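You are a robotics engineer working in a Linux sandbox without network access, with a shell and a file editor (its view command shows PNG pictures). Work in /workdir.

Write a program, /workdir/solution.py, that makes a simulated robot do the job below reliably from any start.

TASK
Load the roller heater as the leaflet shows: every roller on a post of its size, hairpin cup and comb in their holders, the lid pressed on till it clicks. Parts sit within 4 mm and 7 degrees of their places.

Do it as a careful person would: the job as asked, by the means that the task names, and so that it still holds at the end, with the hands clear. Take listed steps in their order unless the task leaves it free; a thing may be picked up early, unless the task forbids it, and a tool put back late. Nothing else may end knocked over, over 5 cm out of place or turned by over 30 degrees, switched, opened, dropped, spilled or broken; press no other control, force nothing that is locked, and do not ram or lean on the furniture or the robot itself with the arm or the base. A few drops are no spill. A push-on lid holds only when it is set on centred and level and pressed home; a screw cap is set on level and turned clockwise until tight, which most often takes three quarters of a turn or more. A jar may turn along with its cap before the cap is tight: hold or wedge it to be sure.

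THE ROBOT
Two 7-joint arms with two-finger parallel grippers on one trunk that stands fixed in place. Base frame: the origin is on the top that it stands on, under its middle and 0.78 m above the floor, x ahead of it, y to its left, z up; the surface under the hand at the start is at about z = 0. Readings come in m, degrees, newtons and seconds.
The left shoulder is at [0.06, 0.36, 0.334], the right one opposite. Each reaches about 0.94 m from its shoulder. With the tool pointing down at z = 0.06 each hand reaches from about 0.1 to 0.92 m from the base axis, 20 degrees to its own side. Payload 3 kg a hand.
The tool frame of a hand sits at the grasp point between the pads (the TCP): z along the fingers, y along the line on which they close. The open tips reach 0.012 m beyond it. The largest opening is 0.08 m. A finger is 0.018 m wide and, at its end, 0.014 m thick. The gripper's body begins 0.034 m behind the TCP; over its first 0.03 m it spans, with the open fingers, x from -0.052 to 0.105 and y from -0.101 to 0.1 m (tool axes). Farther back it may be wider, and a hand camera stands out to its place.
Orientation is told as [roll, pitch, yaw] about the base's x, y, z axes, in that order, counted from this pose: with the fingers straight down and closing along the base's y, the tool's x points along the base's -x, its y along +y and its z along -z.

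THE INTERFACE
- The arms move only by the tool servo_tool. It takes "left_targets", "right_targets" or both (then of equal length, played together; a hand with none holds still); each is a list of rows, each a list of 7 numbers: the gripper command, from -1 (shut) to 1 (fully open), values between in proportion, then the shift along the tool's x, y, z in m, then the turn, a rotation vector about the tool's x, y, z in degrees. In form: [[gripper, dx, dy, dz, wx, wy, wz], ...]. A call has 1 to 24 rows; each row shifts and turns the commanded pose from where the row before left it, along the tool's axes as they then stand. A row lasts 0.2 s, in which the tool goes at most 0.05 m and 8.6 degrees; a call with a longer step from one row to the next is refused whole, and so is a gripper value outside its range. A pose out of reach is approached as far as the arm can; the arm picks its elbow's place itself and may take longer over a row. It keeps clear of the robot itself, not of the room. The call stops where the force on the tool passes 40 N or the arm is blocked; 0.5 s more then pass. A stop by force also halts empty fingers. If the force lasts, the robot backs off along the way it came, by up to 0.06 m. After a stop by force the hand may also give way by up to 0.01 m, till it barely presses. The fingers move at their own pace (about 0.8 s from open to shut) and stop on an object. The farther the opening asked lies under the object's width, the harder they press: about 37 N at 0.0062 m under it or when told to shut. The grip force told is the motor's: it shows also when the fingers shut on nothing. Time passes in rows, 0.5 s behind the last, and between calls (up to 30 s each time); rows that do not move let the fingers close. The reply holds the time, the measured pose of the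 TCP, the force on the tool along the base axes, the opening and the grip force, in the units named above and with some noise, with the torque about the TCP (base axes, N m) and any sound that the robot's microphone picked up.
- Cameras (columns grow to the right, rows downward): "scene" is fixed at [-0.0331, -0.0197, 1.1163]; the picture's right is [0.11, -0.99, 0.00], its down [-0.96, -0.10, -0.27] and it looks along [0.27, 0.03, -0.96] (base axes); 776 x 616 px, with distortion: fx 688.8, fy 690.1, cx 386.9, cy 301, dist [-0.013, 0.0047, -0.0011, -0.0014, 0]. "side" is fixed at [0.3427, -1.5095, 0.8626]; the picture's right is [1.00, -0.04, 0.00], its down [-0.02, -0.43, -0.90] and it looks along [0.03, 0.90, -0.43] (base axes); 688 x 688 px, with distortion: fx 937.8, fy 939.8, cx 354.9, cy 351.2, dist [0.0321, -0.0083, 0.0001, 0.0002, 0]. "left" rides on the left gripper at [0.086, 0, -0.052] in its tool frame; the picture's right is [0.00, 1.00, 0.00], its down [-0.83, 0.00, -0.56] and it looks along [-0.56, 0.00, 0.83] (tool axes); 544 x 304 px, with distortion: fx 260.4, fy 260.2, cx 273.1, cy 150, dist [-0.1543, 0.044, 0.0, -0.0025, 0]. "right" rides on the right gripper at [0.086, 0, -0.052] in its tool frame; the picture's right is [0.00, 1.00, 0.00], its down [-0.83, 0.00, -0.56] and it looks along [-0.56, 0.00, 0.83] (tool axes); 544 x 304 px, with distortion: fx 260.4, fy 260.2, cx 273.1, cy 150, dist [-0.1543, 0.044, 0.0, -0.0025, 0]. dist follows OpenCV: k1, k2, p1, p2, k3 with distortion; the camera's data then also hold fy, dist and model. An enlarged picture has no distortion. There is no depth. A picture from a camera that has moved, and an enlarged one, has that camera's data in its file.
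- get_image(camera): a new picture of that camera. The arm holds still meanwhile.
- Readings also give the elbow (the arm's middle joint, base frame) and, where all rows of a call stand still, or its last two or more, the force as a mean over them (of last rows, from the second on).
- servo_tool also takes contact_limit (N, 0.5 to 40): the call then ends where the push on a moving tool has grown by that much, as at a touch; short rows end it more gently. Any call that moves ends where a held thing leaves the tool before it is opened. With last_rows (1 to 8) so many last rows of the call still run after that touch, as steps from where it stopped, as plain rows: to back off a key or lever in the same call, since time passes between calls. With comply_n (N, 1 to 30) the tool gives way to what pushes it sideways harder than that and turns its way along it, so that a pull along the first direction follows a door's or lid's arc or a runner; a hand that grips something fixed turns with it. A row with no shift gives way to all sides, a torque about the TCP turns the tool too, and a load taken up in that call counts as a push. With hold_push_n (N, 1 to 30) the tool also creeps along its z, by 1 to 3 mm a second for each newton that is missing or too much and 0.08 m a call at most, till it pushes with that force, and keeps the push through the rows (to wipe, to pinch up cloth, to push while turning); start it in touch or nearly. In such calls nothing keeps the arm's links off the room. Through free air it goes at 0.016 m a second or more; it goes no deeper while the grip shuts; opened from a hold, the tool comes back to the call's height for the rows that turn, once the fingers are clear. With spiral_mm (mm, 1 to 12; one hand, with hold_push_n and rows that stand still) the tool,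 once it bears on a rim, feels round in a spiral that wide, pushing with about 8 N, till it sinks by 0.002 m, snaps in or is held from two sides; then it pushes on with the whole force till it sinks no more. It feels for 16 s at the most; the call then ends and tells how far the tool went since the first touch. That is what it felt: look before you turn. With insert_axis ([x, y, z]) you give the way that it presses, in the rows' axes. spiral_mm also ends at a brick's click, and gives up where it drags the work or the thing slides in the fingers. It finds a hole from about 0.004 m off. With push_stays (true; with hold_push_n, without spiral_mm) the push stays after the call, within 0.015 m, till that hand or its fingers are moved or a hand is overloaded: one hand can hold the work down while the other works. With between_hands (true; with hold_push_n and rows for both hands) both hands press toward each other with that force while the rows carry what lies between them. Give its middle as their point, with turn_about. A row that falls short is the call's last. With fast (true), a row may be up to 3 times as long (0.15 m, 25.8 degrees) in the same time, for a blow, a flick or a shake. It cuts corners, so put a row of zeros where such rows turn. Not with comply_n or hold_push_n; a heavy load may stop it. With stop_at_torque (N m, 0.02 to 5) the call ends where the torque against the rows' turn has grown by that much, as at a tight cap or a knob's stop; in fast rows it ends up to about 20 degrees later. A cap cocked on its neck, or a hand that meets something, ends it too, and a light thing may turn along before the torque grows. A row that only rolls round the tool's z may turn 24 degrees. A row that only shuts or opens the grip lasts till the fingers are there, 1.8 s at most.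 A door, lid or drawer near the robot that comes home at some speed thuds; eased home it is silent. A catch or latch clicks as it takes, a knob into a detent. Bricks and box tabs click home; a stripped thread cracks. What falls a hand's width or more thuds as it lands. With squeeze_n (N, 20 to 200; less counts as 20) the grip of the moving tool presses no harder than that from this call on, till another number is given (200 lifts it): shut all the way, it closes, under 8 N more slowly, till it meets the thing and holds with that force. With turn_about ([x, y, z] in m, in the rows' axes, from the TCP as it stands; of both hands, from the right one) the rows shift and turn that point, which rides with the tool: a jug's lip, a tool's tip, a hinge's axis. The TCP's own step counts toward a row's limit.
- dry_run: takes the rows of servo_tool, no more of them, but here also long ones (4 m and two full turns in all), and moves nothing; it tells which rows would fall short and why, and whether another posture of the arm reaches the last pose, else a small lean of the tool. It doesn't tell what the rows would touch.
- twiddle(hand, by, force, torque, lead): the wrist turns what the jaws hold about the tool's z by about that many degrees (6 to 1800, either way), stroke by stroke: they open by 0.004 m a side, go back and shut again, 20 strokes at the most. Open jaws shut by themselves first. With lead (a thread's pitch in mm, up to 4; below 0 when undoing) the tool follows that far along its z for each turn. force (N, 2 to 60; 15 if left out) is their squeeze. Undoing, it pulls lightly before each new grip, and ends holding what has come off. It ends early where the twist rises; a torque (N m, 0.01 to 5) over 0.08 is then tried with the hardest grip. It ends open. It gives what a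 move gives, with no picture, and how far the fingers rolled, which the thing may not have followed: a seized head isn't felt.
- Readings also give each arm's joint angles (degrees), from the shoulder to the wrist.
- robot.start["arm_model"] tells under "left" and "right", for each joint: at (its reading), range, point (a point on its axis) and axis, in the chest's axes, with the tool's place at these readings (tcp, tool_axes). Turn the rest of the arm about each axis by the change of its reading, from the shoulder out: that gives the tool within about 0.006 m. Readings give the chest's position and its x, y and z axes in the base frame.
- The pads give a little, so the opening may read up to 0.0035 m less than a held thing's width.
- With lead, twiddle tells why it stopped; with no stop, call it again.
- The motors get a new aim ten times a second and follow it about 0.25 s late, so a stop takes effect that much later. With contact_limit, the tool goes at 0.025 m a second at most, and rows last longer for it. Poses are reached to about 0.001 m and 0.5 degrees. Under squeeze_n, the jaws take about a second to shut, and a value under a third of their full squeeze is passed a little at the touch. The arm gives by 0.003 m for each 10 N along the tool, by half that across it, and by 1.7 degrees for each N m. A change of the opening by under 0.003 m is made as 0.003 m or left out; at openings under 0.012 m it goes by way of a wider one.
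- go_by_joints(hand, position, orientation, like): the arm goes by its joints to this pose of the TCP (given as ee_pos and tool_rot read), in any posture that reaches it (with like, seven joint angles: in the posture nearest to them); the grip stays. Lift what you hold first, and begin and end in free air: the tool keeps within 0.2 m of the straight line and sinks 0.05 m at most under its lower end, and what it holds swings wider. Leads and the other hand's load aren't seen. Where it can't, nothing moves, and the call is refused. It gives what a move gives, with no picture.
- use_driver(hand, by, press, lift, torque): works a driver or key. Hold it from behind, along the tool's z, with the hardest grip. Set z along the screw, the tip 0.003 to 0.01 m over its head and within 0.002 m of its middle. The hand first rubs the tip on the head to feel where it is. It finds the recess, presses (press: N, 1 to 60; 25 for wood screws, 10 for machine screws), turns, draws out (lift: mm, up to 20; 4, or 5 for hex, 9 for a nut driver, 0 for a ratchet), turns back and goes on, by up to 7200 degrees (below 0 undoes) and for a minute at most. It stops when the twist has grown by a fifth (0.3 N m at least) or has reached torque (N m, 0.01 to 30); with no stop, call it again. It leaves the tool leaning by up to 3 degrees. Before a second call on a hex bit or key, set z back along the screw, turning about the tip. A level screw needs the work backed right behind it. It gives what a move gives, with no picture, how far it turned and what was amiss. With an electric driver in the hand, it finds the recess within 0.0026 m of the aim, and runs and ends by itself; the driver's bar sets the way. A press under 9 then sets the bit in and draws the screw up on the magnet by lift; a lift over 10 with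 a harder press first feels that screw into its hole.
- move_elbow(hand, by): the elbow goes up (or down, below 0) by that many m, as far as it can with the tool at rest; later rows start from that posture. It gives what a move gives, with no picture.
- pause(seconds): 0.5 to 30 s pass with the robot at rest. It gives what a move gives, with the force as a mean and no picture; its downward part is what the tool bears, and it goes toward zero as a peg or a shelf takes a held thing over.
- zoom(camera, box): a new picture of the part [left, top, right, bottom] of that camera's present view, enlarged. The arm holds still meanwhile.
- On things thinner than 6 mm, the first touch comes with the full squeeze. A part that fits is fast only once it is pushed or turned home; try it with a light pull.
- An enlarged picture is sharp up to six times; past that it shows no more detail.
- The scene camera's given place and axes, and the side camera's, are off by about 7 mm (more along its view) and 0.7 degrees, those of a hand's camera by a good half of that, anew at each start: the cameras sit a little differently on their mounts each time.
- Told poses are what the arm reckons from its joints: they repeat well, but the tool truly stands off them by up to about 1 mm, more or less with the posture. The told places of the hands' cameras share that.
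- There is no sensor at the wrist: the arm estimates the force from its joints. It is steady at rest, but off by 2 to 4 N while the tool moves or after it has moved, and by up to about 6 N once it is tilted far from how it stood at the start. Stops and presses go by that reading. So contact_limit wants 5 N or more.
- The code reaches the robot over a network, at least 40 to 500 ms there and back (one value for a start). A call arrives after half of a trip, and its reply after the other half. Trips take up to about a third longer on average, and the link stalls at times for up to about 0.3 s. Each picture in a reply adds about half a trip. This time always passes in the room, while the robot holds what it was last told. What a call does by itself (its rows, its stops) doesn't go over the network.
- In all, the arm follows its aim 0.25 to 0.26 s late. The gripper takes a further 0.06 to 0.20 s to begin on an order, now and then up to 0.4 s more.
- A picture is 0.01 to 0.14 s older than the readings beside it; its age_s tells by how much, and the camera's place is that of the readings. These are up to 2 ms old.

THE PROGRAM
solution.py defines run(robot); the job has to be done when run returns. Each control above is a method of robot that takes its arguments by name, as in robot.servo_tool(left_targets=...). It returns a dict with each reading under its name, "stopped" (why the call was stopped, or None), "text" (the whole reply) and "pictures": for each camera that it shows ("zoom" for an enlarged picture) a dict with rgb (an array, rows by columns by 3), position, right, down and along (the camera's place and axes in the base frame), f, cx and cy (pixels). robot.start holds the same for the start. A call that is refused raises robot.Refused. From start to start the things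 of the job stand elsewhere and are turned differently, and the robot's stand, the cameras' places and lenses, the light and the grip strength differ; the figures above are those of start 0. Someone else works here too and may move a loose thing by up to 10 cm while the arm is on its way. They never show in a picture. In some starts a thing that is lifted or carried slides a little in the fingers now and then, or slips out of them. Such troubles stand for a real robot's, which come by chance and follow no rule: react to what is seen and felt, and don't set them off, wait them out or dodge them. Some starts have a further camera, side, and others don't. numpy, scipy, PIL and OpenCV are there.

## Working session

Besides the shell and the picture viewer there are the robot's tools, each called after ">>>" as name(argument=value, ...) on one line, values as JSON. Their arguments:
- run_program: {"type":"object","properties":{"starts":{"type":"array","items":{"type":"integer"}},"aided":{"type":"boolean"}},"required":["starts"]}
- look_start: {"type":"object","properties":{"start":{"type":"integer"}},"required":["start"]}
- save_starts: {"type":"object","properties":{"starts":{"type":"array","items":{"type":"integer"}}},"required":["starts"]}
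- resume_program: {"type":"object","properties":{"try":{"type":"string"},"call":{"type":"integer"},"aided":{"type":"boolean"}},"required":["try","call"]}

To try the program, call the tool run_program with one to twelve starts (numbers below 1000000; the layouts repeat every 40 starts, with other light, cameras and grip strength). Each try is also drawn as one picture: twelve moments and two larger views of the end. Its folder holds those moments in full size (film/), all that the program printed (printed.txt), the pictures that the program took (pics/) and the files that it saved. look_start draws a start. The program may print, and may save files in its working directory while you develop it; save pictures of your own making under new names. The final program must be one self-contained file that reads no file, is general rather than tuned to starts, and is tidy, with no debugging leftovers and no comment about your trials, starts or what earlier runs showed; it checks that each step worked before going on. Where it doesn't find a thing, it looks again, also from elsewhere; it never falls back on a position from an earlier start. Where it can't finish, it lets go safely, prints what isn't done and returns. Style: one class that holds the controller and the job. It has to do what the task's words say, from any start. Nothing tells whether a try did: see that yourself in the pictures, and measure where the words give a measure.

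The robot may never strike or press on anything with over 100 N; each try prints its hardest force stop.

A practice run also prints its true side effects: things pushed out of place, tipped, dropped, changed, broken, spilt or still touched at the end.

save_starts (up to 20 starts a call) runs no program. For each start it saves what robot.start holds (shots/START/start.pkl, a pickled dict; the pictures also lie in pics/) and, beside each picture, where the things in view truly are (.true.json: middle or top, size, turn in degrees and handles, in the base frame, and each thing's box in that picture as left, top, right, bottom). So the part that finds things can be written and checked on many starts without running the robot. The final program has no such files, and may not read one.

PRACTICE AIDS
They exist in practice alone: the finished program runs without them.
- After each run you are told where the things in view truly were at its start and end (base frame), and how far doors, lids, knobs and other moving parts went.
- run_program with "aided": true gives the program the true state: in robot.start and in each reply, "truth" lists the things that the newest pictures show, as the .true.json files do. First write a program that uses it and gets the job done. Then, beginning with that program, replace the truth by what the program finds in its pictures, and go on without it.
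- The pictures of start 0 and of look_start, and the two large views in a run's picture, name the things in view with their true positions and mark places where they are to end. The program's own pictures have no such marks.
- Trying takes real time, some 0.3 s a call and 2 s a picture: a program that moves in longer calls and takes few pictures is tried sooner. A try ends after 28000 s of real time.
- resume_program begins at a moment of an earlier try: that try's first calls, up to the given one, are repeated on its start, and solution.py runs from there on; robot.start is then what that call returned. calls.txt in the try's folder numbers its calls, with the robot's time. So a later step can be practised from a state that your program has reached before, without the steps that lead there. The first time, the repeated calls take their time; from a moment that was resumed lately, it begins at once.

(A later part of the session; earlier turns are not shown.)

>>> run_program(starts=[237,254,241,242,244,245,246,249,251,252,261,262], aided=false)

```text
start 237: the program ran to its end; ended at 745 s after 424 calls; force stops 0; side effects: none; picture: runs/032_start237/film.png
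truly, at the start (base frame, m): roller heater middle [0.345, 0.09, 0.052], turned -90.0 degrees; large hair roller middle [0.26, -0.249, 0.04], turned -90.0 degrees; large hair roller middle [0.332, -0.105, 0.04], turned -90.0 degrees; large hair roller middle [0.404, -0.177, 0.04], turned -90.0 degrees; large hair roller middle [0.157, -0.148, 0.02], turned -87.0 degrees; medium hair roller middle [0.168, 0.072, 0.016], turned -94.0 degrees; medium hair roller middle [0.451, -0.333, 0.04], turned -90.0 degrees; medium hair roller middle [0.476, -0.177, 0.04], turned -90.0 degrees; small hair roller middle [0.293, -0.343, 0.04], turned 124.0 degrees; small hair roller middle [0.169, -0.053, 0.012], turned 84.0 degrees; small hair roller middle [0.404, -0.105, 0.04], turned -90.0 degrees; hairpin cup middle [0.404, -0.249, 0.032], turned -90.0 degrees; setting comb middle [0.26, 0.37, 0.029], turned -90.0 degrees; clear heater lid middle [0.405, 0.392, 0.062], turned -90.0 degrees; leaflet middle [0.66, 0.09, 0.133], turned -90.0 degrees; iron plug middle [0.847, -0.43, 0.15], turned -90.0 degrees
truly, at the end (base frame, m): roller heater middle [0.345, 0.09, 0.052], turned -90.0 degrees; large hair roller middle [0.418, 0.183, 0.081], turned -60.0 degrees; large hair roller middle [0.418, 0.122, 0.081], turned -15.0 degrees; large hair roller middle [0.418, 0.059, 0.081], turned -75.0 degrees; large hair roller middle [0.418, -0.003, 0.081], turned 105.0 degrees; medium hair roller middle [0.364, 0.069, 0.081], turned 87.0 degrees; medium hair roller middle [0.364, 0.183, 0.081], turned 30.0 degrees; medium hair roller middle [0.364, 0.126, 0.081], turned 45.0 degrees; small hair roller middle [0.312, 0.127, 0.081], turned 168.0 degrees; small hair roller middle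 [0.313, 0.068, 0.081], turned -72.0 degrees; small hair roller middle [0.313, 0.183, 0.081], turned 16.0 degrees; hairpin cup middle [0.338, 0.004, 0.073], turned -45.0 degrees; setting comb middle [0.26, 0.135, 0.063], turned -90.0 degrees; clear heater lid middle [0.367, 0.09, 0.096], turned 90.0 degrees; case lid middle [0.639, -0.8, 0.282], turned to 102.0 degrees (shut 0.0, open 102.0)
truly, parts that move: iron heat dial turns from 0 (shut) to 270 (open) degrees: 0 at the start, 0 to 0 on the way, 0 at the end; case lid turns from 0 (shut) to 102 (open) degrees: 102 at the start, 102 to 102 on the way, 102 at the end
The heater is loaded and its lid has clicked.

start 254: the program ran to its end; ended at 647 s after 413 calls; force stops 0; side effects: none; picture: runs/032_start254/film.png
truly, at the start (base frame, m): roller heater middle [0.322, 0.05, 0.052], turned -93.0 degrees; large hair roller middle [0.219, -0.284, 0.04], turned -93.0 degrees; large hair roller middle [0.298, -0.144, 0.04], turned -93.0 degrees; large hair roller middle [0.366, -0.22, 0.04], turned -93.0 degrees; large hair roller middle [0.442, -0.152, 0.04], turned -93.0 degrees; medium hair roller middle [0.203, -0.377, 0.04], turned 151.0 degrees; medium hair roller middle [0.28, -0.375, 0.04], turned 91.0 degrees; medium hair roller middle [0.438, -0.224, 0.04], turned -93.0 degrees; small hair roller middle [0.223, -0.212, 0.04], turned -93.0 degrees; small hair roller middle [0.294, -0.216, 0.04], turned -93.0 degrees; small hair roller middle [0.37, -0.148, 0.04], turned -93.0 degrees; hairpin cup middle [0.362, -0.292, 0.032], turned -93.0 degrees; setting comb middle [0.252, 0.334, 0.029], turned -93.0 degrees; clear heater lid middle [0.398, 0.348, 0.062],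 turned -93.0 degrees; leaflet middle [0.66, 0.04, 0.133], turned -90.0 degrees; iron heat dial middle [0.495, -0.485, 0.085], turned to 0.0 degrees (shut 0.0, open 270.0)
truly, at the end (base frame, m): roller heater middle [0.322, 0.05, 0.052], turned -93.0 degrees; large hair roller middle [0.398, 0.139, 0.081], turned 39.0 degrees; large hair roller middle [0.389, -0.047, 0.081], turned -110.0 degrees; large hair roller middle [0.395, 0.077, 0.081], turned -81.0 degrees; large hair roller middle [0.393, 0.014, 0.081], turned -36.0 degrees; medium hair roller middle [0.34, 0.028, 0.081], turned 118.0 degrees; medium hair roller middle [0.341, 0.085, 0.081], turned 133.0 degrees; medium hair roller middle [0.345, 0.142, 0.081], turned 54.0 degrees; small hair roller middle [0.29, 0.088, 0.081], turned -6.0 degrees; small hair roller middle [0.287, 0.031, 0.081], turned -21.0 degrees; small hair roller middle [0.293, 0.144, 0.081], turned -96.0 degrees; hairpin cup middle [0.309, -0.036, 0.073], turned -66.0 degrees; setting comb middle [0.238, 0.1, 0.063], turned -93.0 degrees; clear heater lid middle [0.344, 0.048, 0.096], turned -93.0 degrees; case lid middle [0.639, -0.85, 0.282], turned to 102.0 degrees (shut 0.0, open 102.0)
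truly, parts that move: iron heat dial turns from 0 (shut) to 270 (open) degrees: 0 at the start, 0 to 0 on the way, 0 at the end; case lid turns from 0 (shut) to 102 (open) degrees: 102 at the start, 102 to 102 on the way, 102 at the end
Setback: the large part is not as it was
The heater is loaded and its lid has clicked.

start 241: the program ran to its end; ended at 629 s after 388 calls; force stops 0; side effects: none; picture: runs/032_start241/film.png
truly, at the start (base frame, m): roller heater middle [0.345, -0.01, 0.052], turned -90.0 degrees; large hair roller middle [0.191, -0.385, 0.031], turned 163.0 degrees; large hair roller middle [0.167, -0.256, 0.02], turned -86.0 degrees; large hair roller middle [0.404, -0.277, 0.04], turned -90.0 degrees; large hair roller middle [0.476, -0.205, 0.04], turned -90.0 degrees; medium hair roller middle [0.26, -0.205, 0.04], turned -90.0 degrees; medium hair roller middle [0.332, -0.349, 0.04], turned -90.0 degrees; medium hair roller middle [0.476, -0.277, 0.04], turned -90.0 degrees; small hair roller middle [0.26, -0.277, 0.04], turned -90.0 degrees; small hair roller middle [0.332, -0.277, 0.04], turned -90.0 degrees; small hair roller middle [0.404, -0.205, 0.04], turned -90.0 degrees; hairpin cup middle [0.404, -0.349, 0.032], turned -90.0 degrees; setting comb middle [0.26, 0.27, 0.029], turned -90.0 degrees; clear heater lid middle [0.405, 0.292, 0.062], turned -90.0 degrees; leaflet middle [0.66, -0.01, 0.133], turned -90.0 degrees; green felt board middle [0.375, -0.01, 0.011], turned -90.0 degrees
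truly, at the end (base frame, m): roller heater middle [0.345, -0.01, 0.052], turned -90.0 degrees; large hair roller middle [0.418, -0.04, 0.081], turned 103.0 degrees; large hair roller middle [0.418, -0.102, 0.081], turned 165.0 degrees; large hair roller middle [0.417, 0.084, 0.081], turned -75.0 degrees; large hair roller middle [0.418, 0.022, 0.081], turned -105.0 degrees; medium hair roller middle [0.363, 0.084, 0.081], turned 0.0 degrees; medium hair roller middle [0.363, 0.026, 0.081], turned -45.0 degrees; medium hair roller middle [0.364, -0.03, 0.081], turned 45.0 degrees; small hair roller middle [0.311, 0.083, 0.081], turned 15.0 degrees; small hair roller middle [0.312, 0.026, 0.081], turned -30.0 degrees; small hair roller middle [0.312, -0.032, 0.081], turned -74.0 degrees; hairpin cup middle [0.338, -0.095, 0.073], turned -45.0 degrees; setting comb middle [0.26, 0.034, 0.063], turned -90.0 degrees; clear heater lid middle [0.367, -0.01, 0.096], turned -90.0 degrees
truly, parts that move: iron heat dial turns from 0 (shut) to 270 (open) degrees: 0 at the start, 0 to 0 on the way, 0 at the end; middle table drawer slides from 0 (shut) to 340 (open) mm: 0 at the start, 0 to 0 on the way, 0 at the end
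The heater is loaded and its lid has clicked.

start 242: the program ran to its end; ended at 623 s after 393 calls; force stops 0; side effects: none; picture: runs/032_start242/film.png
truly, at the start (base frame, m): roller heater middle [0.345, 0.09, 0.052], turned -90.0 degrees; large hair roller middle [0.26, -0.249, 0.04], turned -90.0 degrees; large hair roller middle [0.332, -0.105, 0.04], turned -90.0 degrees; large hair roller middle [0.404, -0.177, 0.04], turned -90.0 degrees; large hair roller middle [0.476, -0.105, 0.04], turned -90.0 degrees; medium hair roller middle [0.163, -0.064, 0.016], turned 89.0 degrees; medium hair roller middle [0.34, -0.343, 0.04], turned 127.0 degrees; medium hair roller middle [0.476, -0.177, 0.04], turned -90.0 degrees; small hair roller middle [0.195, 0.013, 0.031], turned -114.0 degrees; small hair roller middle [0.332, -0.177, 0.04], turned -90.0 degrees; small hair roller middle [0.197, -0.198, 0.031], turned -107.0 degrees; hairpin cup middle [0.404, -0.249, 0.032], turned -90.0 degrees; setting comb middle [0.26, 0.37, 0.029], turned -90.0 degrees; clear heater lid middle [0.405, 0.392, 0.062], turned -90.0 degrees; iron heat dial middle [0.495, -0.435, 0.085], turned to 0.0 degrees (shut 0.0, open 270.0); leaflet middle [0.66, 0.09, 0.133], turned -90.0 degrees
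truly, at the end (base frame, m): roller heater middle [0.345, 0.09, 0.052], turned -90.0 degrees; large hair roller middle [0.417, 0.121, 0.081], turned -75.0 degrees; large hair roller middle [0.417, 0.183, 0.081], turned -90.0 degrees; large hair roller middle [0.418, 0.059, 0.081], turned -75.0 degrees; large hair roller middle [0.418, -0.003, 0.081], turned -90.0 degrees; medium hair roller middle [0.363, 0.069, 0.081], turned -104.0 degrees; medium hair roller middle [0.363, 0.183, 0.081], turned -158.0 degrees; medium hair roller middle [0.364, 0.126, 0.081], turned 45.0 degrees; small hair roller middle [0.312, 0.183, 0.081], turned 126.0 degrees; small hair roller middle [0.312, 0.07, 0.081], turned -16.0 degrees; small hair roller middle [0.313, 0.126, 0.081], turned -17.0 degrees; hairpin cup middle [0.337, 0.004, 0.073], turned -45.0 degrees; setting comb middle [0.259, 0.136, 0.063], turned -90.0 degrees; clear heater lid middle [0.367, 0.09, 0.096], turned 90.0 degrees; case lid middle [0.639, -0.8, 0.282], turned to 102.0 degrees (shut 0.0, open 102.0)
truly, parts that move: iron heat dial turns from 0 (shut) to 270 (open) degrees: 0 at the start, 0 to 0 on the way, 0 at the end; case lid turns from 0 (shut) to 102 (open) degrees: 102 at the start, 102 to 102 on the way, 102 at the end
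The heater is loaded and its lid has clicked.

start 244: the program ran to its end; ended at 1194 s after 588 calls; force stops 0; side effects: none; picture: runs/032_start244/film.png
truly, at the start (base frame, m): roller heater middle [0.283, 0.048, 0.052], turned -90.0 degrees; large hair roller middle [0.199, -0.291, 0.04], turned -90.0 degrees; large hair roller middle [0.27, -0.147, 0.04], turned -90.0 degrees; large hair roller middle [0.342, -0.219, 0.04], turned -90.0 degrees; large hair roller middle [0.414, -0.147, 0.04], turned -90.0 degrees; medium hair roller middle [0.198, -0.147, 0.04], turned -90.0 degrees; medium hair roller middle [0.312, -0.381, 0.04], turned -98.0 degrees; medium hair roller middle [0.414, -0.219, 0.04], turned -90.0 degrees; small hair roller middle [0.198, -0.219, 0.04], turned -90.0 degrees; small hair roller middle [0.27, -0.219, 0.04], turned -90.0 degrees; small hair roller middle [0.252, -0.381, 0.04], turned -47.0 degrees; hairpin cup middle [0.343, -0.291, 0.032], turned -90.0 degrees; setting comb middle [0.198, 0.328, 0.029], turned -90.0 degrees; clear heater lid middle [0.343, 0.35, 0.062], turned -90.0 degrees; leaflet middle [0.61, 0.04, 0.133], turned -90.0 degrees; iron heat dial middle [0.445, -0.485, 0.085], turned to 0.0 degrees (shut 0.0, open 270.0)
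truly, at the end (base frame, m): roller heater middle [0.283, 0.048, 0.052], turned -90.0 degrees; large hair roller middle [0.356, 0.018, 0.081], turned -15.0 degrees; large hair roller middle [0.356, 0.142, 0.081], turned -60.0 degrees; large hair roller middle [0.356, -0.044, 0.081], turned -104.0 degrees; large hair roller middle [0.356, 0.08, 0.081], turned -105.0 degrees; medium hair roller middle [0.302, 0.142, 0.081], turned -30.0 degrees; medium hair roller middle [0.302, 0.028, 0.081], turned -37.0 degrees; medium hair roller middle [0.302, 0.085, 0.081], turned 45.0 degrees; small hair roller middle [0.25, 0.084, 0.081], turned 0.0 degrees; small hair roller middle [0.25, 0.028, 0.081], turned -15.0 degrees; small hair roller middle [0.251, 0.142, 0.081], turned 0.0 degrees; hairpin cup middle [0.275, -0.037, 0.073], turned -121.0 degrees; setting comb middle [0.27, -0.238, 0.029], turned 0.0 degrees; clear heater lid middle [0.408, 0.362, 0.061], turned -90.0 degrees; case lid middle [0.589, -0.85, 0.282], turned to 102.0 degrees (shut 0.0, open 102.0)
truly, parts that move: iron heat dial turns from 0 (shut) to 270 (open) degrees: 0 at the start, 0 to 0 on the way, 0 at the end; case lid turns from 0 (shut) to 102 (open) degrees: 102 at the start, 102 to 102 on the way, 102 at the end
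Setback: no way to take the comb part
Setback: no way to take the comb part
Setback: no way to take the comb part
Setback: no way to take the comb part
Setback: no way to take the comb part
Setback: no way to take the comb part
Setback: the right hand ended 6 mm from its goal (None)
Setback: the right hand ended 46 mm from its goal (None)
Not loaded: comb (1), lid (1)

start 245: the program ran to its end; ended at 764 s after 433 calls; force stops 0; side effects: none; picture: runs/032_start245/film.png
truly, at the start (base frame, m): roller heater middle [0.345, 0.14, 0.052], turned -90.0 degrees; large hair roller middle [0.26, -0.199, 0.04], turned -90.0 degrees; large hair roller middle [0.164, -0.212, 0.02], turned 96.0 degrees; large hair roller middle [0.404, -0.127, 0.04], turned -90.0 degrees; large hair roller middle [0.476, -0.055, 0.04], turned -90.0 degrees; medium hair roller middle [0.164, 0.11, 0.016], turned -84.0 degrees; medium hair roller middle [0.332, -0.199, 0.04], turned -90.0 degrees; medium hair roller middle [0.476, -0.127, 0.04], turned -90.0 degrees; small hair roller middle [0.318, -0.289, 0.04], turned 152.0 degrees; small hair roller middle [0.169, -0.092, 0.012], turned -89.0 degrees; small hair roller middle [0.404, -0.055, 0.04], turned -90.0 degrees; hairpin cup middle [0.404, -0.199, 0.032], turned -90.0 degrees; setting comb middle [0.26, 0.42, 0.029], turned -90.0 degrees; clear heater lid middle [0.405, 0.442, 0.062], turned -90.0 degrees; leaflet middle [0.66, 0.14, 0.133], turned -90.0 degrees; iron heat dial middle [0.495, -0.385, 0.085], turned to 0.0 degrees (shut 0.0, open 270.0)
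truly, at the end (base frame, m): roller heater middle [0.345, 0.14, 0.052], turned -90.0 degrees; large hair roller middle [0.418, 0.234, 0.081], turned 60.0 degrees; large hair roller middle [0.418, 0.048, 0.081], turned 165.0 degrees; large hair roller middle [0.417, 0.172, 0.081], turned -74.0 degrees; large hair roller middle [0.417, 0.11, 0.081], turned -105.0 degrees; medium hair roller middle [0.364, 0.119, 0.081], turned -62.0 degrees; medium hair roller middle [0.364, 0.233, 0.081], turned 0.0 degrees; medium hair roller middle [0.363, 0.177, 0.081], turned 45.0 degrees; small hair roller middle [0.312, 0.12, 0.081], turned -132.0 degrees; small hair roller middle [0.312, 0.177, 0.081], turned 70.0 degrees; small hair roller middle [0.311, 0.234, 0.081], turned -74.0 degrees; hairpin cup middle [0.337, 0.054, 0.073], turned -45.0 degrees; setting comb middle [0.258, 0.184, 0.063], turned -90.0 degrees; clear heater lid middle [0.367, 0.14, 0.096], turned 90.0 degrees; case lid middle [0.639, -0.75, 0.282], turned to 102.0 degrees (shut 0.0, open 102.0)
truly, parts that move: iron heat dial turns from 0 (shut) to 270 (open) degrees: 0 at the start, 0 to 0 on the way, 0 at the end; case lid turns from 0 (shut) to 102 (open) degrees: 102 at the start, 102 to 102 on the way, 102 at the end
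The heater is loaded and its lid has clicked.

start 246: the program ran to its end; ended at 809 s after 430 calls; force stops 0; side effects: none; picture: runs/032_start246/film.png
truly, at the start (base frame, m): roller heater middle [0.345, 0.04, 0.052], turned -90.0 degrees; large hair roller middle [0.26, -0.299, 0.04], turned -90.0 degrees; large hair roller middle [0.332, -0.155, 0.04], turned -90.0 degrees; large hair roller middle [0.404, -0.227, 0.04], turned -90.0 degrees; large hair roller middle [0.476, -0.155, 0.04], turned -90.0 degrees; medium hair roller middle [0.171, -0.158, 0.016], turned -98.0 degrees; medium hair roller middle [0.332, -0.388, 0.04], turned -34.0 degrees; medium hair roller middle [0.448, -0.389, 0.04], turned 24.0 degrees; small hair roller middle [0.397, -0.388, 0.04], turned -5.0 degrees; small hair roller middle [0.176, -0.079, 0.012], turned 91.0 degrees; small hair roller middle [0.404, -0.155, 0.04], turned -90.0 degrees; hairpin cup middle [0.404, -0.299, 0.032], turned -90.0 degrees; setting comb middle [0.26, 0.32, 0.029], turned -90.0 degrees; clear heater lid middle [0.405, 0.342, 0.062], turned -90.0 degrees; leaflet middle [0.66, 0.04, 0.133], turned -90.0 degrees; iron heat dial middle [0.495, -0.485, 0.085], turned to 0.0 degrees (shut 0.0, open 270.0)
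truly, at the end (base frame, m): roller heater middle [0.345, 0.04, 0.052], turned -90.0 degrees; large hair roller middle [0.417, 0.132, 0.081], turned -15.0 degrees; large hair roller middle [0.417, -0.053, 0.081], turned -90.0 degrees; large hair roller middle [0.417, 0.008, 0.081], turned -75.0 degrees; large hair roller middle [0.417, 0.071, 0.081], turned -45.0 degrees; medium hair roller middle [0.364, 0.02, 0.081], turned -157.0 degrees; medium hair roller middle [0.364, 0.077, 0.081], turned -4.0 degrees; medium hair roller middle [0.363, 0.133, 0.081], turned 98.0 degrees; small hair roller middle [0.313, 0.076, 0.081], turned -140.0 degrees; small hair roller middle [0.313, 0.019, 0.081], turned 12.0 degrees; small hair roller middle [0.312, 0.132, 0.081], turned -89.0 degrees; hairpin cup middle [0.337, -0.046, 0.073], turned -45.0 degrees; setting comb middle [0.259, 0.084, 0.063], turned -90.0 degrees; clear heater lid middle [0.367, 0.04, 0.096], turned -90.0 degrees; case lid middle [0.639, -0.85, 0.282], turned to 102.0 degrees (shut 0.0, open 102.0)
truly, parts that move: iron heat dial turns from 0 (shut) to 270 (open) degrees: 0 at the start, 0 to 0 on the way, 0 at the end; case lid turns from 0 (shut) to 102 (open) degrees: 102 at the start, 102 to 102 on the way, 102 at the end
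  CAUGHT comb [ 0.   1.1 44.5]
  CAUGHT comb [-0.3  2.1 46.2]
  CAUGHT comb [-0.6  1.2 44.6]
  CAUGHT comb [ -0.1 -11.3  31.4]
Setback: the lid part slipped out of the left hand
The heater is loaded and its lid has clicked.

start 249: the program ran to its end; ended at 882 s after 499 calls; force stops 0; side effects: none; picture: runs/032_start249/film.png
truly, at the start (base frame, m): roller heater middle [0.345, 0.04, 0.052], turned -90.0 degrees; large hair roller middle [0.26, -0.397, 0.04], turned 30.0 degrees; large hair roller middle [0.332, -0.155, 0.04], turned -90.0 degrees; large hair roller middle [0.404, -0.227, 0.04], turned -90.0 degrees; large hair roller middle [0.476, -0.155, 0.04], turned -90.0 degrees; medium hair roller middle [0.163, -0.196, 0.016], turned -79.0 degrees; medium hair roller middle [0.332, -0.299, 0.04], turned -90.0 degrees; medium hair roller middle [0.476, -0.227, 0.04], turned -90.0 degrees; small hair roller middle [0.26, -0.227, 0.04], turned -90.0 degrees; small hair roller middle [0.163, -0.271, 0.012], turned 84.0 degrees; small hair roller middle [0.404, -0.155, 0.04], turned -90.0 degrees; hairpin cup middle [0.404, -0.299, 0.032], turned -90.0 degrees; setting comb middle [0.26, 0.32, 0.029], turned -90.0 degrees; clear heater lid middle [0.405, 0.342, 0.062], turned -90.0 degrees; leaflet middle [0.66, 0.04, 0.133], turned -90.0 degrees; iron heat dial middle [0.495, -0.485, 0.085], turned to 0.0 degrees (shut 0.0, open 270.0)
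truly, at the end (base frame, m): roller heater middle [0.345, 0.04, 0.052], turned -90.0 degrees; large hair roller middle [0.418, -0.054, 0.081], turned -46.0 degrees; large hair roller middle [0.418, 0.133, 0.081], turned -75.0 degrees; large hair roller middle [0.418, 0.009, 0.081], turned -74.0 degrees; large hair roller middle [0.418, 0.072, 0.081], turned -105.0 degrees; medium hair roller middle [0.364, 0.019, 0.081], turned 7.0 degrees; medium hair roller middle [0.363, 0.133, 0.081], turned 30.0 degrees; medium hair roller middle [0.364, 0.076, 0.081], turned 45.0 degrees; small hair roller middle [0.311, 0.133, 0.081], turned -16.0 degrees; small hair roller middle [0.313, 0.019, 0.081], turned 23.0 degrees; small hair roller middle [0.312, 0.075, 0.081], turned -74.0 degrees; hairpin cup middle [0.337, -0.046, 0.073], turned -45.0 degrees; setting comb middle [0.259, 0.084, 0.063], turned -90.0 degrees; clear heater lid middle [0.367, 0.04, 0.096], turned 90.0 degrees; case lid middle [0.639, -0.85, 0.282], turned to 102.0 degrees (shut 0.0, open 102.0)
truly, parts that move: iron heat dial turns from 0 (shut) to 270 (open) degrees: 0 at the start, 0 to 0 on the way, 0 at the end; case lid turns from 0 (shut) to 102 (open) degrees: 102 at the start, 102 to 102 on the way, 102 at the end; left hasp turns from 0 (shut) to 100 (open) degrees: 100 at the start, 100 to 100 on the way, 100 at the end
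Setback: the small part slipped out of the left hand
Setback: no room for the fingers at the small part
Setback: the lid part is not as it was
The heater is loaded and its lid has clicked.

start 251: the program ran to its end; ended at 702 s after 431 calls; force stops 0; side effects: none; picture: runs/032_start251/film.png
truly, at the start (base frame, m): roller heater middle [0.345, 0.14, 0.052], turned -90.0 degrees; large hair roller middle [0.26, -0.199, 0.04], turned -90.0 degrees; large hair roller middle [0.332, -0.055, 0.04], turned -90.0 degrees; large hair roller middle [0.404, -0.127, 0.04], turned -90.0 degrees; large hair roller middle [0.476, -0.055, 0.04], turned -90.0 degrees; medium hair roller middle [0.173, 0.242, 0.016], turned -87.0 degrees; medium hair roller middle [0.332, -0.199, 0.04], turned -90.0 degrees; medium hair roller middle [0.173, -0.157, 0.016], turned -80.0 degrees; small hair roller middle [0.26, -0.127, 0.04], turned -90.0 degrees; small hair roller middle [0.332, -0.127, 0.04], turned -90.0 degrees; small hair roller middle [0.34, -0.286, 0.04], turned 64.0 degrees; hairpin cup middle [0.404, -0.199, 0.032], turned -90.0 degrees; setting comb middle [0.26, 0.42, 0.029], turned -90.0 degrees; clear heater lid middle [0.405, 0.442, 0.062], turned -90.0 degrees; iron heat dial middle [0.495, -0.385, 0.085], turned to 0.0 degrees (shut 0.0, open 270.0); iron plug middle [0.847, -0.38, 0.15], turned -90.0 degrees
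truly, at the end (base frame, m): roller heater middle [0.345, 0.14, 0.052], turned -90.0 degrees; large hair roller middle [0.417, 0.171, 0.081], turned 0.0 degrees; large hair roller middle [0.416, 0.234, 0.081], turned -74.0 degrees; large hair roller middle [0.416, 0.109, 0.081], turned -75.0 degrees; large hair roller middle [0.417, 0.047, 0.081], turned -45.0 degrees; medium hair roller middle [0.363, 0.119, 0.081], turned 77.0 degrees; medium hair roller middle [0.363, 0.233, 0.081], turned 0.0 degrees; medium hair roller middle [0.364, 0.176, 0.081], turned 29.0 degrees; small hair roller middle [0.311, 0.119, 0.081], turned -15.0 degrees; small hair roller middle [0.311, 0.234, 0.081], turned -120.0 degrees; small hair roller middle [0.313, 0.176, 0.081], turned -177.0 degrees; hairpin cup middle [0.337, 0.054, 0.073], turned -45.0 degrees; setting comb middle [0.258, 0.185, 0.063], turned -90.0 degrees; clear heater lid middle [0.367, 0.14, 0.096], turned 90.0 degrees; case lid middle [0.639, -0.75, 0.282], turned to 102.0 degrees (shut 0.0, open 102.0)
truly, parts that move: iron heat dial turns from 0 (shut) to 270 (open) degrees: 0 at the start, 0 to 0 on the way, 0 at the end; case lid turns from 0 (shut) to 102 (open) degrees: 102 at the start, 102 to 102 on the way, 102 at the end
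Setback: no room for the fingers at the medium part
The heater is loaded and its lid has clicked.

start 252: the program ran to its end; ended at 782 s after 423 calls; force stops 0; side effects: none; picture: runs/032_start252/film.png
truly, at the start (base frame, m): roller heater middle [0.345, 0.09, 0.052], turned -90.0 degrees; large hair roller middle [0.26, -0.249, 0.04], turned -90.0 degrees; large hair roller middle [0.332, -0.105, 0.04], turned -90.0 degrees; large hair roller middle [0.404, -0.177, 0.04], turned -90.0 degrees; large hair roller middle [0.298, -0.347, 0.04], turned 130.0 degrees; medium hair roller middle [0.178, -0.246, 0.016], turned 93.0 degrees; medium hair roller middle [0.168, -0.164, 0.016], turned 94.0 degrees; medium hair roller middle [0.476, -0.177, 0.04], turned -90.0 degrees; small hair roller middle [0.26, -0.177, 0.04], turned -90.0 degrees; small hair roller middle [0.332, -0.177, 0.04], turned -90.0 degrees; small hair roller middle [0.404, -0.105, 0.04], turned -90.0 degrees; hairpin cup middle [0.404, -0.249, 0.032], turned -90.0 degrees; setting comb middle [0.26, 0.37, 0.029], turned -90.0 degrees; clear heater lid middle [0.405, 0.392, 0.062], turned -90.0 degrees; leaflet middle [0.66, 0.09, 0.133], turned -90.0 degrees; green felt board middle [0.375, 0.09, 0.011], turned -90.0 degrees
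truly, at the end (base frame, m): roller heater middle [0.345, 0.09, 0.052], turned -90.0 degrees; large hair roller middle [0.417, 0.06, 0.081], turned -75.0 degrees; large hair roller middle [0.416, -0.002, 0.081], turned -74.0 degrees; large hair roller middle [0.417, 0.121, 0.081], turned -75.0 degrees; large hair roller middle [0.416, 0.184, 0.081], turned 160.0 degrees; medium hair roller middle [0.363, 0.069, 0.081], turned 25.0 degrees; medium hair roller middle [0.363, 0.126, 0.081], turned 179.0 degrees; medium hair roller middle [0.363, 0.183, 0.081], turned -60.0 degrees; small hair roller middle [0.311, 0.127, 0.081], turned 0.0 degrees; small hair roller middle [0.311, 0.069, 0.081], turned -16.0 degrees; small hair roller middle [0.312, 0.182, 0.081], turned -73.0 degrees; hairpin cup middle [0.337, 0.005, 0.073], turned -45.0 degrees; setting comb middle [0.259, 0.135, 0.063], turned -90.0 degrees; clear heater lid middle [0.367, 0.09, 0.096], turned 90.0 degrees; case lid middle [0.639, -0.8, 0.282], turned to 102.0 degrees (shut 0.0, open 102.0)
truly, parts that move: iron heat dial turns from 0 (shut) to 270 (open) degrees: 0 at the start, 0 to 0 on the way, 0 at the end; case lid turns from 0 (shut) to 102 (open) degrees: 102 at the start, 102 to 102 on the way, 102 at the end
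Setback: the large part is not as it was
The heater is loaded and its lid has clicked.

start 261: the program ran to its end; ended at 661 s after 392 calls; force stops 0; side effects: none; picture: runs/032_start261/film.png
truly, at the start (base frame, m): roller heater middle [0.295, 0.04, 0.052], turned -90.0 degrees; large hair roller middle [0.267, -0.334, 0.04], turned 163.0 degrees; large hair roller middle [0.282, -0.155, 0.04], turned -90.0 degrees; large hair roller middle [0.354, -0.227, 0.04], turned -90.0 degrees; large hair roller middle [0.426, -0.155, 0.04], turned -90.0 degrees; medium hair roller middle [0.21, -0.155, 0.04], turned -90.0 degrees; medium hair roller middle [0.283, -0.298, 0.04], turned -89.0 degrees; medium hair roller middle [0.426, -0.227, 0.04], turned -90.0 degrees; small hair roller middle [0.192, -0.392, 0.04], turned -127.0 degrees; small hair roller middle [0.146, -0.193, 0.031], turned -121.0 degrees; small hair roller middle [0.354, -0.155, 0.04], turned -90.0 degrees; hairpin cup middle [0.354, -0.299, 0.032], turned -90.0 degrees; setting comb middle [0.21, 0.32, 0.029], turned -90.0 degrees; clear heater lid middle [0.355, 0.342, 0.062], turned -90.0 degrees; leaflet middle [0.61, 0.04, 0.133], turned -90.0 degrees; iron heat dial middle [0.445, -0.485, 0.085], turned to 0.0 degrees (shut 0.0, open 270.0)
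truly, at the end (base frame, m): roller heater middle [0.295, 0.04, 0.052], turned -90.0 degrees; large hair roller middle [0.367, 0.134, 0.081], turned -122.0 degrees; large hair roller middle [0.368, 0.072, 0.081], turned -90.0 degrees; large hair roller middle [0.367, 0.01, 0.081], turned -74.0 degrees; large hair roller middle [0.367, -0.052, 0.081], turned -90.0 degrees; medium hair roller middle [0.314, 0.019, 0.081], turned -15.0 degrees; medium hair roller middle [0.312, 0.134, 0.081], turned 1.0 degrees; medium hair roller middle [0.312, 0.077, 0.081], turned 45.0 degrees; small hair roller middle [0.262, 0.019, 0.081], turned 157.0 degrees; small hair roller middle [0.263, 0.076, 0.081], turned -31.0 degrees; small hair roller middle [0.262, 0.133, 0.081], turned 16.0 degrees; hairpin cup middle [0.288, -0.046, 0.073], turned -105.0 degrees; setting comb middle [0.209, 0.086, 0.063], turned 90.0 degrees; clear heater lid middle [0.317, 0.04, 0.096], turned -90.0 degrees; case lid middle [0.589, -0.85, 0.282], turned to 102.0 degrees (shut 0.0, open 102.0)
truly, parts that move: iron heat dial turns from 0 (shut) to 270 (open) degrees: 0 at the start, 0 to 0 on the way, 0 at the end; case lid turns from 0 (shut) to 102 (open) degrees: 102 at the start, 102 to 102 on the way, 102 at the end; left hasp turns from 0 (shut) to 100 (open) degrees: 100 at the start, 100 to 100 on the way, 100 at the end
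The heater is loaded and its lid has clicked.

start 262: the program ran to its end; ended at 764 s after 472 calls; force stops 1, the hardest at 43 N; side effects: none; picture: runs/032_start262/film.png
truly, at the start (base frame, m): roller heater middle [0.295, 0.04, 0.052], turned -90.0 degrees; large hair roller middle [0.111, -0.222, 0.02], turned 85.0 degrees; large hair roller middle [0.282, -0.155, 0.04], turned -90.0 degrees; large hair roller middle [0.354, -0.227, 0.04], turned -90.0 degrees; large hair roller middle [0.426, -0.155, 0.04], turned -90.0 degrees; medium hair roller middle [0.21, -0.155, 0.04], turned -90.0 degrees; medium hair roller middle [0.282, -0.299, 0.04], turned -90.0 degrees; medium hair roller middle [0.426, -0.227, 0.04], turned -90.0 degrees; small hair roller middle [0.122, -0.094, 0.012], turned 91.0 degrees; small hair roller middle [0.282, -0.227, 0.04], turned -90.0 degrees; small hair roller middle [0.354, -0.155, 0.04], turned -90.0 degrees; hairpin cup middle [0.354, -0.299, 0.032], turned -90.0 degrees; setting comb middle [0.21, 0.32, 0.029], turned -90.0 degrees; clear heater lid middle [0.355, 0.342, 0.062], turned -90.0 degrees; leaflet middle [0.61, 0.04, 0.133], turned -90.0 degrees; iron heat dial middle [0.445, -0.485, 0.085], turned to 0.0 degrees (shut 0.0, open 270.0)
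truly, at the end (base frame, m): roller heater middle [0.295, 0.04, 0.052], turned -90.0 degrees; large hair roller middle [0.366, -0.053, 0.081], turned 72.0 degrees; large hair roller middle [0.367, 0.134, 0.081], turned -60.0 degrees; large hair roller middle [0.368, 0.071, 0.081], turned -75.0 degrees; large hair roller middle [0.368, 0.01, 0.081], turned -90.0 degrees; medium hair roller middle [0.313, 0.02, 0.081], turned -17.0 degrees; medium hair roller middle [0.313, 0.134, 0.081], turned -30.0 degrees; medium hair roller middle [0.314, 0.077, 0.081], turned 45.0 degrees; small hair roller middle [0.261, 0.02, 0.081], turned 137.0 degrees; small hair roller middle [0.262, 0.076, 0.081], turned -30.0 degrees; small hair roller middle [0.262, 0.134, 0.081], turned -88.0 degrees; hairpin cup middle [0.288, -0.045, 0.073], turned -120.0 degrees; setting comb middle [0.209, 0.086, 0.063], turned 90.0 degrees; clear heater lid middle [0.317, 0.04, 0.096], turned -90.0 degrees; case lid middle [0.589, -0.85, 0.282], turned to 102.0 degrees (shut 0.0, open 102.0)
truly, parts that move: iron heat dial turns from 0 (shut) to 270 (open) degrees: 0 at the start, 0 to 0 on the way, 0 at the end; case lid turns from 0 (shut) to 102 (open) degrees: 102 at the start, 102 to 102 on the way, 102 at the end
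Setback: the medium part is not as it was
The heater is loaded and its lid has clicked.
```

```bash
cd /workdir; sed -n '/seated 11/,$p' runs/032_start244/log.txt | grep -v SNAP | cut -c1-230 | head -150
```

```text
SURVEY shots 129 132 missing {} seated 11
Setback: no way to take the comb part
SURVEY shots 133 136 missing {} seated 11
  COMBFIT [0.71 1.  ] [197.7757 342.4422  28.3237] [0.  0.4] None
  COMBFIT [0.38 1.  ] [197.4952 344.8103  34.7425] [0.  7.2] None
  COMBFIT [0.44 1.  ] [197.381  347.2267  34.7495] [-0.   7.5] None
  COMBFIT [0.08 1.  ] [195.4531 341.1446  35.7524] [ 0.  -6.6] None
  COMBFIT [0.42 1.  ] [196.3329 333.3262  34.2411] [ 0. -7.] None
Setback: no way to take the comb part
SURVEY shots 138 141 missing {} seated 11
  COMBFIT [0.84 1.  ] [197.9883 339.0147  27.5704] [0.  0.7] None
  COMBFIT [0.47 1.  ] [196.377  340.4645  36.496 ] [0.  7.7] None
  COMBFIT [0.4 1. ] [197.891  347.0989  33.9556] [-0.   7.6] None
  COMBFIT [0.08 1.  ] [195.5879 340.8369  35.0265] [ 0.  -6.2] None
  COMBFIT [0.38 1.  ] [196.1818 333.5704  34.1452] [ 0.  -6.4] None
Setback: no way to take the comb part
SURVEY shots 143 146 missing {} seated 11
  COMBFIT [0.8 1. ] [198.2876 336.7657  26.7009] [-0.  1.] None
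  COMBFIT [0.45 1.  ] [196.5668 337.6913  35.6195] [0.  8.3] None
  COMBFIT [0.39 1.  ] [196.8214 343.5583  35.7942] [0.  7.8] None
  COMBFIT [0.1 1. ] [196.3078 336.2685  33.4622] [ 0.  -6.1] None
  COMBFIT [0.46 1.  ] [196.2703 327.3261  33.2972] [ 0.  -6.3] None
Setback: no way to take the comb part
SURVEY shots 148 151 missing {} seated 11
  COMBFIT [0.78 1.  ] [197.8482 334.6641  28.0981] [0.  0.6] None
  COMBFIT [0.72 1.  ] [197.5924 331.5142  32.9919] [-0.   8.2] None
  COMBFIT [0.38 1.  ] [197.9147 343.3835  33.53  ] [-0.   7.8] None
  COMBFIT [0.42 1.  ] [196.5287 334.1102  32.6964] [ 0.  -5.8] None
  COMBFIT [0.58 1.  ] [196.488  328.2116  32.738 ] [ 0.  -5.8] None
Setback: no way to take the comb part
SURVEY shots 153 156 missing {} seated 11
  COMBFIT [0.82 1.  ] [198.0484 331.1893  27.5726] [0.  0.9] None
  COMBFIT [0.49 1.  ] [196.6603 334.7185  35.7933] [0.  7.9] None
  COMBFIT [0.37 1.  ] [197.2884 339.1524  34.7529] [0.  7.5] None
  COMBFIT [0.38 1.  ] [196.3235 332.0873  33.8552] [ 0.  -6.3] None
  COMBFIT [0.54 1.  ] [196.4044 326.2466  33.9288] [ 0.  -6.3] None
Setback: no way to take the comb part
SURVEY shots 158 161 missing {} seated 11
  COMBFIT [1. 1.] [197.5935 329.4512  27.8325] [0.  0.5] None
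  COMBFIT [0.69 1.  ] [197.4758 331.2005  33.5246] [-0.  8.] None
  COMBFIT [0.44 1.  ] [197.6185 336.4485  33.9552] [0.  7.9] None
  COMBFIT [0.58 1.  ] [196.4112 328.2037  33.1236] [ 0.  -6.1] None
  COMBFIT [0.57 1.  ] [196.4608 326.5011  34.1045] [ 0.  -5.8] None
TAKE lid [0.343  0.3511 0.0509]  right 16.5 0.0911 aside
  #515 servo r {} t=1035.6 p=[0.245, 0.3095, 0.1586] rot=[0.1, -12.1, 155.4] F=[0.8, -0.7, -0.3] T=[0.09, 0.11, 0.07] w=0.0317 g=0.0 stop=None []
  SIGHT lid moved [1.  0.7 1.5] err  [1.  0.7]
  #523 servo r {'contact_limit': 15} t=1055.9 p=[0.3444, 0.3513, 0.1489] rot=[0.0, 0.0, 90.0] F=[0.7, -0.6, 1.7] T=[0.24, 0.25, 0.1] w=0.0317 g=0.1 stop=None []
  SIGHT lid moved [-0.3 -0.2  0.4] err  [0.98 0.61]
  #525 servo r {'contact_limit': 15} t=1058.0 p=[0.3444, 0.3516, 0.1346] rot=[0.0, 0.0, 90.0] F=[-0.9, -0.5, 2.4] T=[0.03, 0.08, 0.12] w=0.0317 g=0.1 stop=None []
  #526 servo r {'contact_limit': 10} t=1059.9 p=[0.3438, 0.3512, 0.11] rot=[0.0, 0.0, 90.0] F=[-0.6, 1.1, 2.5] T=[0.05, 0.02, 0.09] w=0.0317 g=0.0 stop=None []
  #527 servo r {'squeeze_n': 40} t=1061.4 p=[0.3441, 0.351, 0.1101] rot=[0.2, -0.2, 90.0] F=[-0.6, 0.7, 1.7] T=[0.05, -0.11, 0.04] w=0.0139 g=30.2 stop=None []
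  #528 servo r {} t=1062.7 p=[0.3441, 0.3513, 0.1402] rot=[0.3, -0.1, 90.1] F=[0.3, 1.1, -1.8] T=[0.01, 0.17, 0.09] w=0.0139 g=29.7 stop=None []
SETDOWN
  #530 servo r {'contact_limit': 15} t=1066.3 p=[0.4048, 0.3607, 0.1233] rot=[0.0, 0.1, 90.1] F=[-2.0, 0.3, 0.3] T=[0.04, -0.05, 0.12] w=0.0139 g=29.5 stop=None []
  #531 servo r {'contact_limit': 6} t=1068.2 p=[0.4056, 0.3609, 0.1103] rot=[0.1, 0.0, 90.1] F=[-0.3, 0.1, 0.1] T=[0.1, 0.0, 0.19] w=0.0139 g=30.0 stop=stopped in row 4 (right hand): the force on the tool changed by as much as was
  #532 servo r {} t=1069.8 p=[0.4056, 0.361, 0.1105] rot=[0.1, 0.0, 90.2] F=[-0.2, 0.1, 1.7] T=[0.02, -0.02, 0.15] w=0.0258 g=0.1 stop=None []
  #533 servo r {} t=1071.3 p=[0.4062, 0.3608, 0.1603] rot=[0.1, 0.0, 90.2] F=[-0.1, -0.5, -0.8] T=[0.06, 0.14, 0.04] w=0.0258 g=0.1 stop=None []
  REFUSED right [0.4890349970697707, 0.08598710867447612, 0.4054371252146892] go_by_joints was refused: it found no way there; nothing moved
SURVEY shots 165 168 missing {} seated 11
  REFUSED right [0.2194767382985216, 0.3195961413112445, 0.1663525156981402] go_by_joints was refused: it found no way there; nothing moved
  REFUSED right [0.2194767382985216, 0.3195961413112445, 0.1663525156981402] go_by_joints was refused: it found no way there; nothing moved
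  #545 servo r {} t=1106.0 p=[0.2244, 0.317, 0.168] rot=[0.4, 0.3, 155.3] F=[0.3, -1.7, 0.6] T=[0.18, 0.05, 0.09] w=0.0258 g=0.1 stop=None []
Setback: the right hand ended 6 mm from its goal (None)
SURVEY shots 169 172 missing {} seated 11
  COMBFIT [1. 1.] [197.9129 328.8703  27.4229] [0.  0.6] None
  COMBFIT [0.7 1. ] [196.2189 330.8718  36.0345] [0. 8.] None
  COMBFIT [0.41 1.  ] [196.179  338.1008  35.9516] [0.  8.1] None
  COMBFIT [0.47 1.  ] [196.2882 326.8586  33.4726] [ 0.  -6.5] None
  COMBFIT [0.46 1.  ] [196.2559 326.6532  33.7202] [ 0.  -6.7] None
TAKE comb [0.1979 0.3289 0.0274]  right 13.7 0.0117 
  #557 servo r {} t=1129.2 p=[0.2443, 0.352, 0.1589] rot=[0.0, -11.9, -154.3] F=[0.3, 1.4, -0.1] T=[-0.02, 0.08, -0.01] w=0.0208 g=0.0 stop=None []
  SIGHT comb moved [ 0.9 -0.  -0.1] err  [1. 1.]
  #564 servo r {'contact_limit': 15} t=1148.4 p=[0.2032, 0.277, 0.0836] rot=[-9.7, 36.3, -96.0] F=[1.2, -1.2, 2.0] T=[0.09, -0.04, 0.22] w=0.0208 g=0.1 stop=None []
  SIGHT comb moved [-0.1 -0.   0.1] err  [0.97 1.  ]
  #566 servo r {'contact_limit': 15} t=1150.6 p=[0.2038, 0.2767, 0.0687] rot=[-9.6, 36.3, -96.0] F=[0.6, 0.2, 1.8] T=[0.02, 0.17, 0.3] w=0.0208 g=0.0 stop=None []
  #567 servo r {'contact_limit': 10} t=1152.5 p=[0.2039, 0.2766, 0.044] rot=[-9.7, 36.3, -96.1] F=[0.6, -0.9, 1.8] T=[0.11, -0.04, 0.32] w=0.0208 g=0.1 stop=None []
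  #568 servo r {'squeeze_n': 40} t=1154.1 p=[0.2031, 0.2769, 0.0439] rot=[-9.9, 36.3, -96.1] F=[-2.5, 0.5, 1.5] T=[0.09, 0.03, 0.3] w=0.005 g=30.0 stop=None []
  #569 servo r {} t=1156.0 p=[0.2037, 0.2762, 0.1541] rot=[-9.8, 36.3, -96.0] F=[0.3, -0.5, -0.4] T=[0.1, 0.0, 0.12] w=0.005 g=29.8 stop=None []
SEAT right 0 0.003 8.8 0.0068
  LOAD comb slid [0. 0. 0.] 0.0 err  [0.83 0.8 ]
  #574 servo r {} t=1166.8 p=[0.1976, 0.1453, 0.1687] rot=[-0.1, 35.8, 90.4] F=[0.6, 0.7, 0.1] T=[0.12, 0.12, 0.08] w=0.005 g=29.8 stop=None []
  #575 servo r {'contact_limit': 15} t=1168.3 p=[0.1974, 0.1445, 0.1543] rot=[0.2, 37.4, 90.4] F=[-0.4, -0.6, 1.7] T=[0.48, 0.12, 0.15] w=0.005 g=30.2 stop=None []
Setback: the right hand ended 46 mm from its goal (None)
  #576 servo r {} t=1169.5 p=[0.1975, 0.1446, 0.1632] rot=[0.2, 37.4, 90.5] F=[-1.3, 0.5, 0.2] T=[0.22, 0.03, 0.2] w=0.005 g=30.2 stop=None []
SETDOWN
  #579 servo r {'contact_limit': 15} t=1178.3 p=[0.3195, -0.2383, 0.0615] rot=[0.0, 36.1, -0.2] F=[1.5, -0.5, -0.4] T=[0.15, 0.12, 0.11] w=0.005 g=29.9 stop=None []
  #580 servo r {'contact_limit': 6} t=1180.4 p=[0.3204, -0.238, 0.0442] rot=[0.0, 36.3, -0.2] F=[1.8, 0.1, 0.8] T=[0.08, 0.1, 0.17] w=0.005 g=29.9 stop=stopped in row 4 (right hand): the force on the tool changed by as much as was
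  #581 servo r {} t=1181.8 p=[0.3202, -0.2381, 0.0442] rot=[0.0, 36.3, -0.2] F=[1.8, 0.0, 0.4] T=[0.08, 0.12, 0.17] w=0.017 g=0.2 stop=None []
  #582 servo r {} t=1183.3 p=[0.32, -0.2381, 0.094] rot=[-0.1, 36.2, -0.2] F=[3.2, 0.1, -0.4] T=[0.13, 0.27, -0.02] w=0.017 g=0.0 stop=None []
Not loaded: comb (1), lid (1)
```

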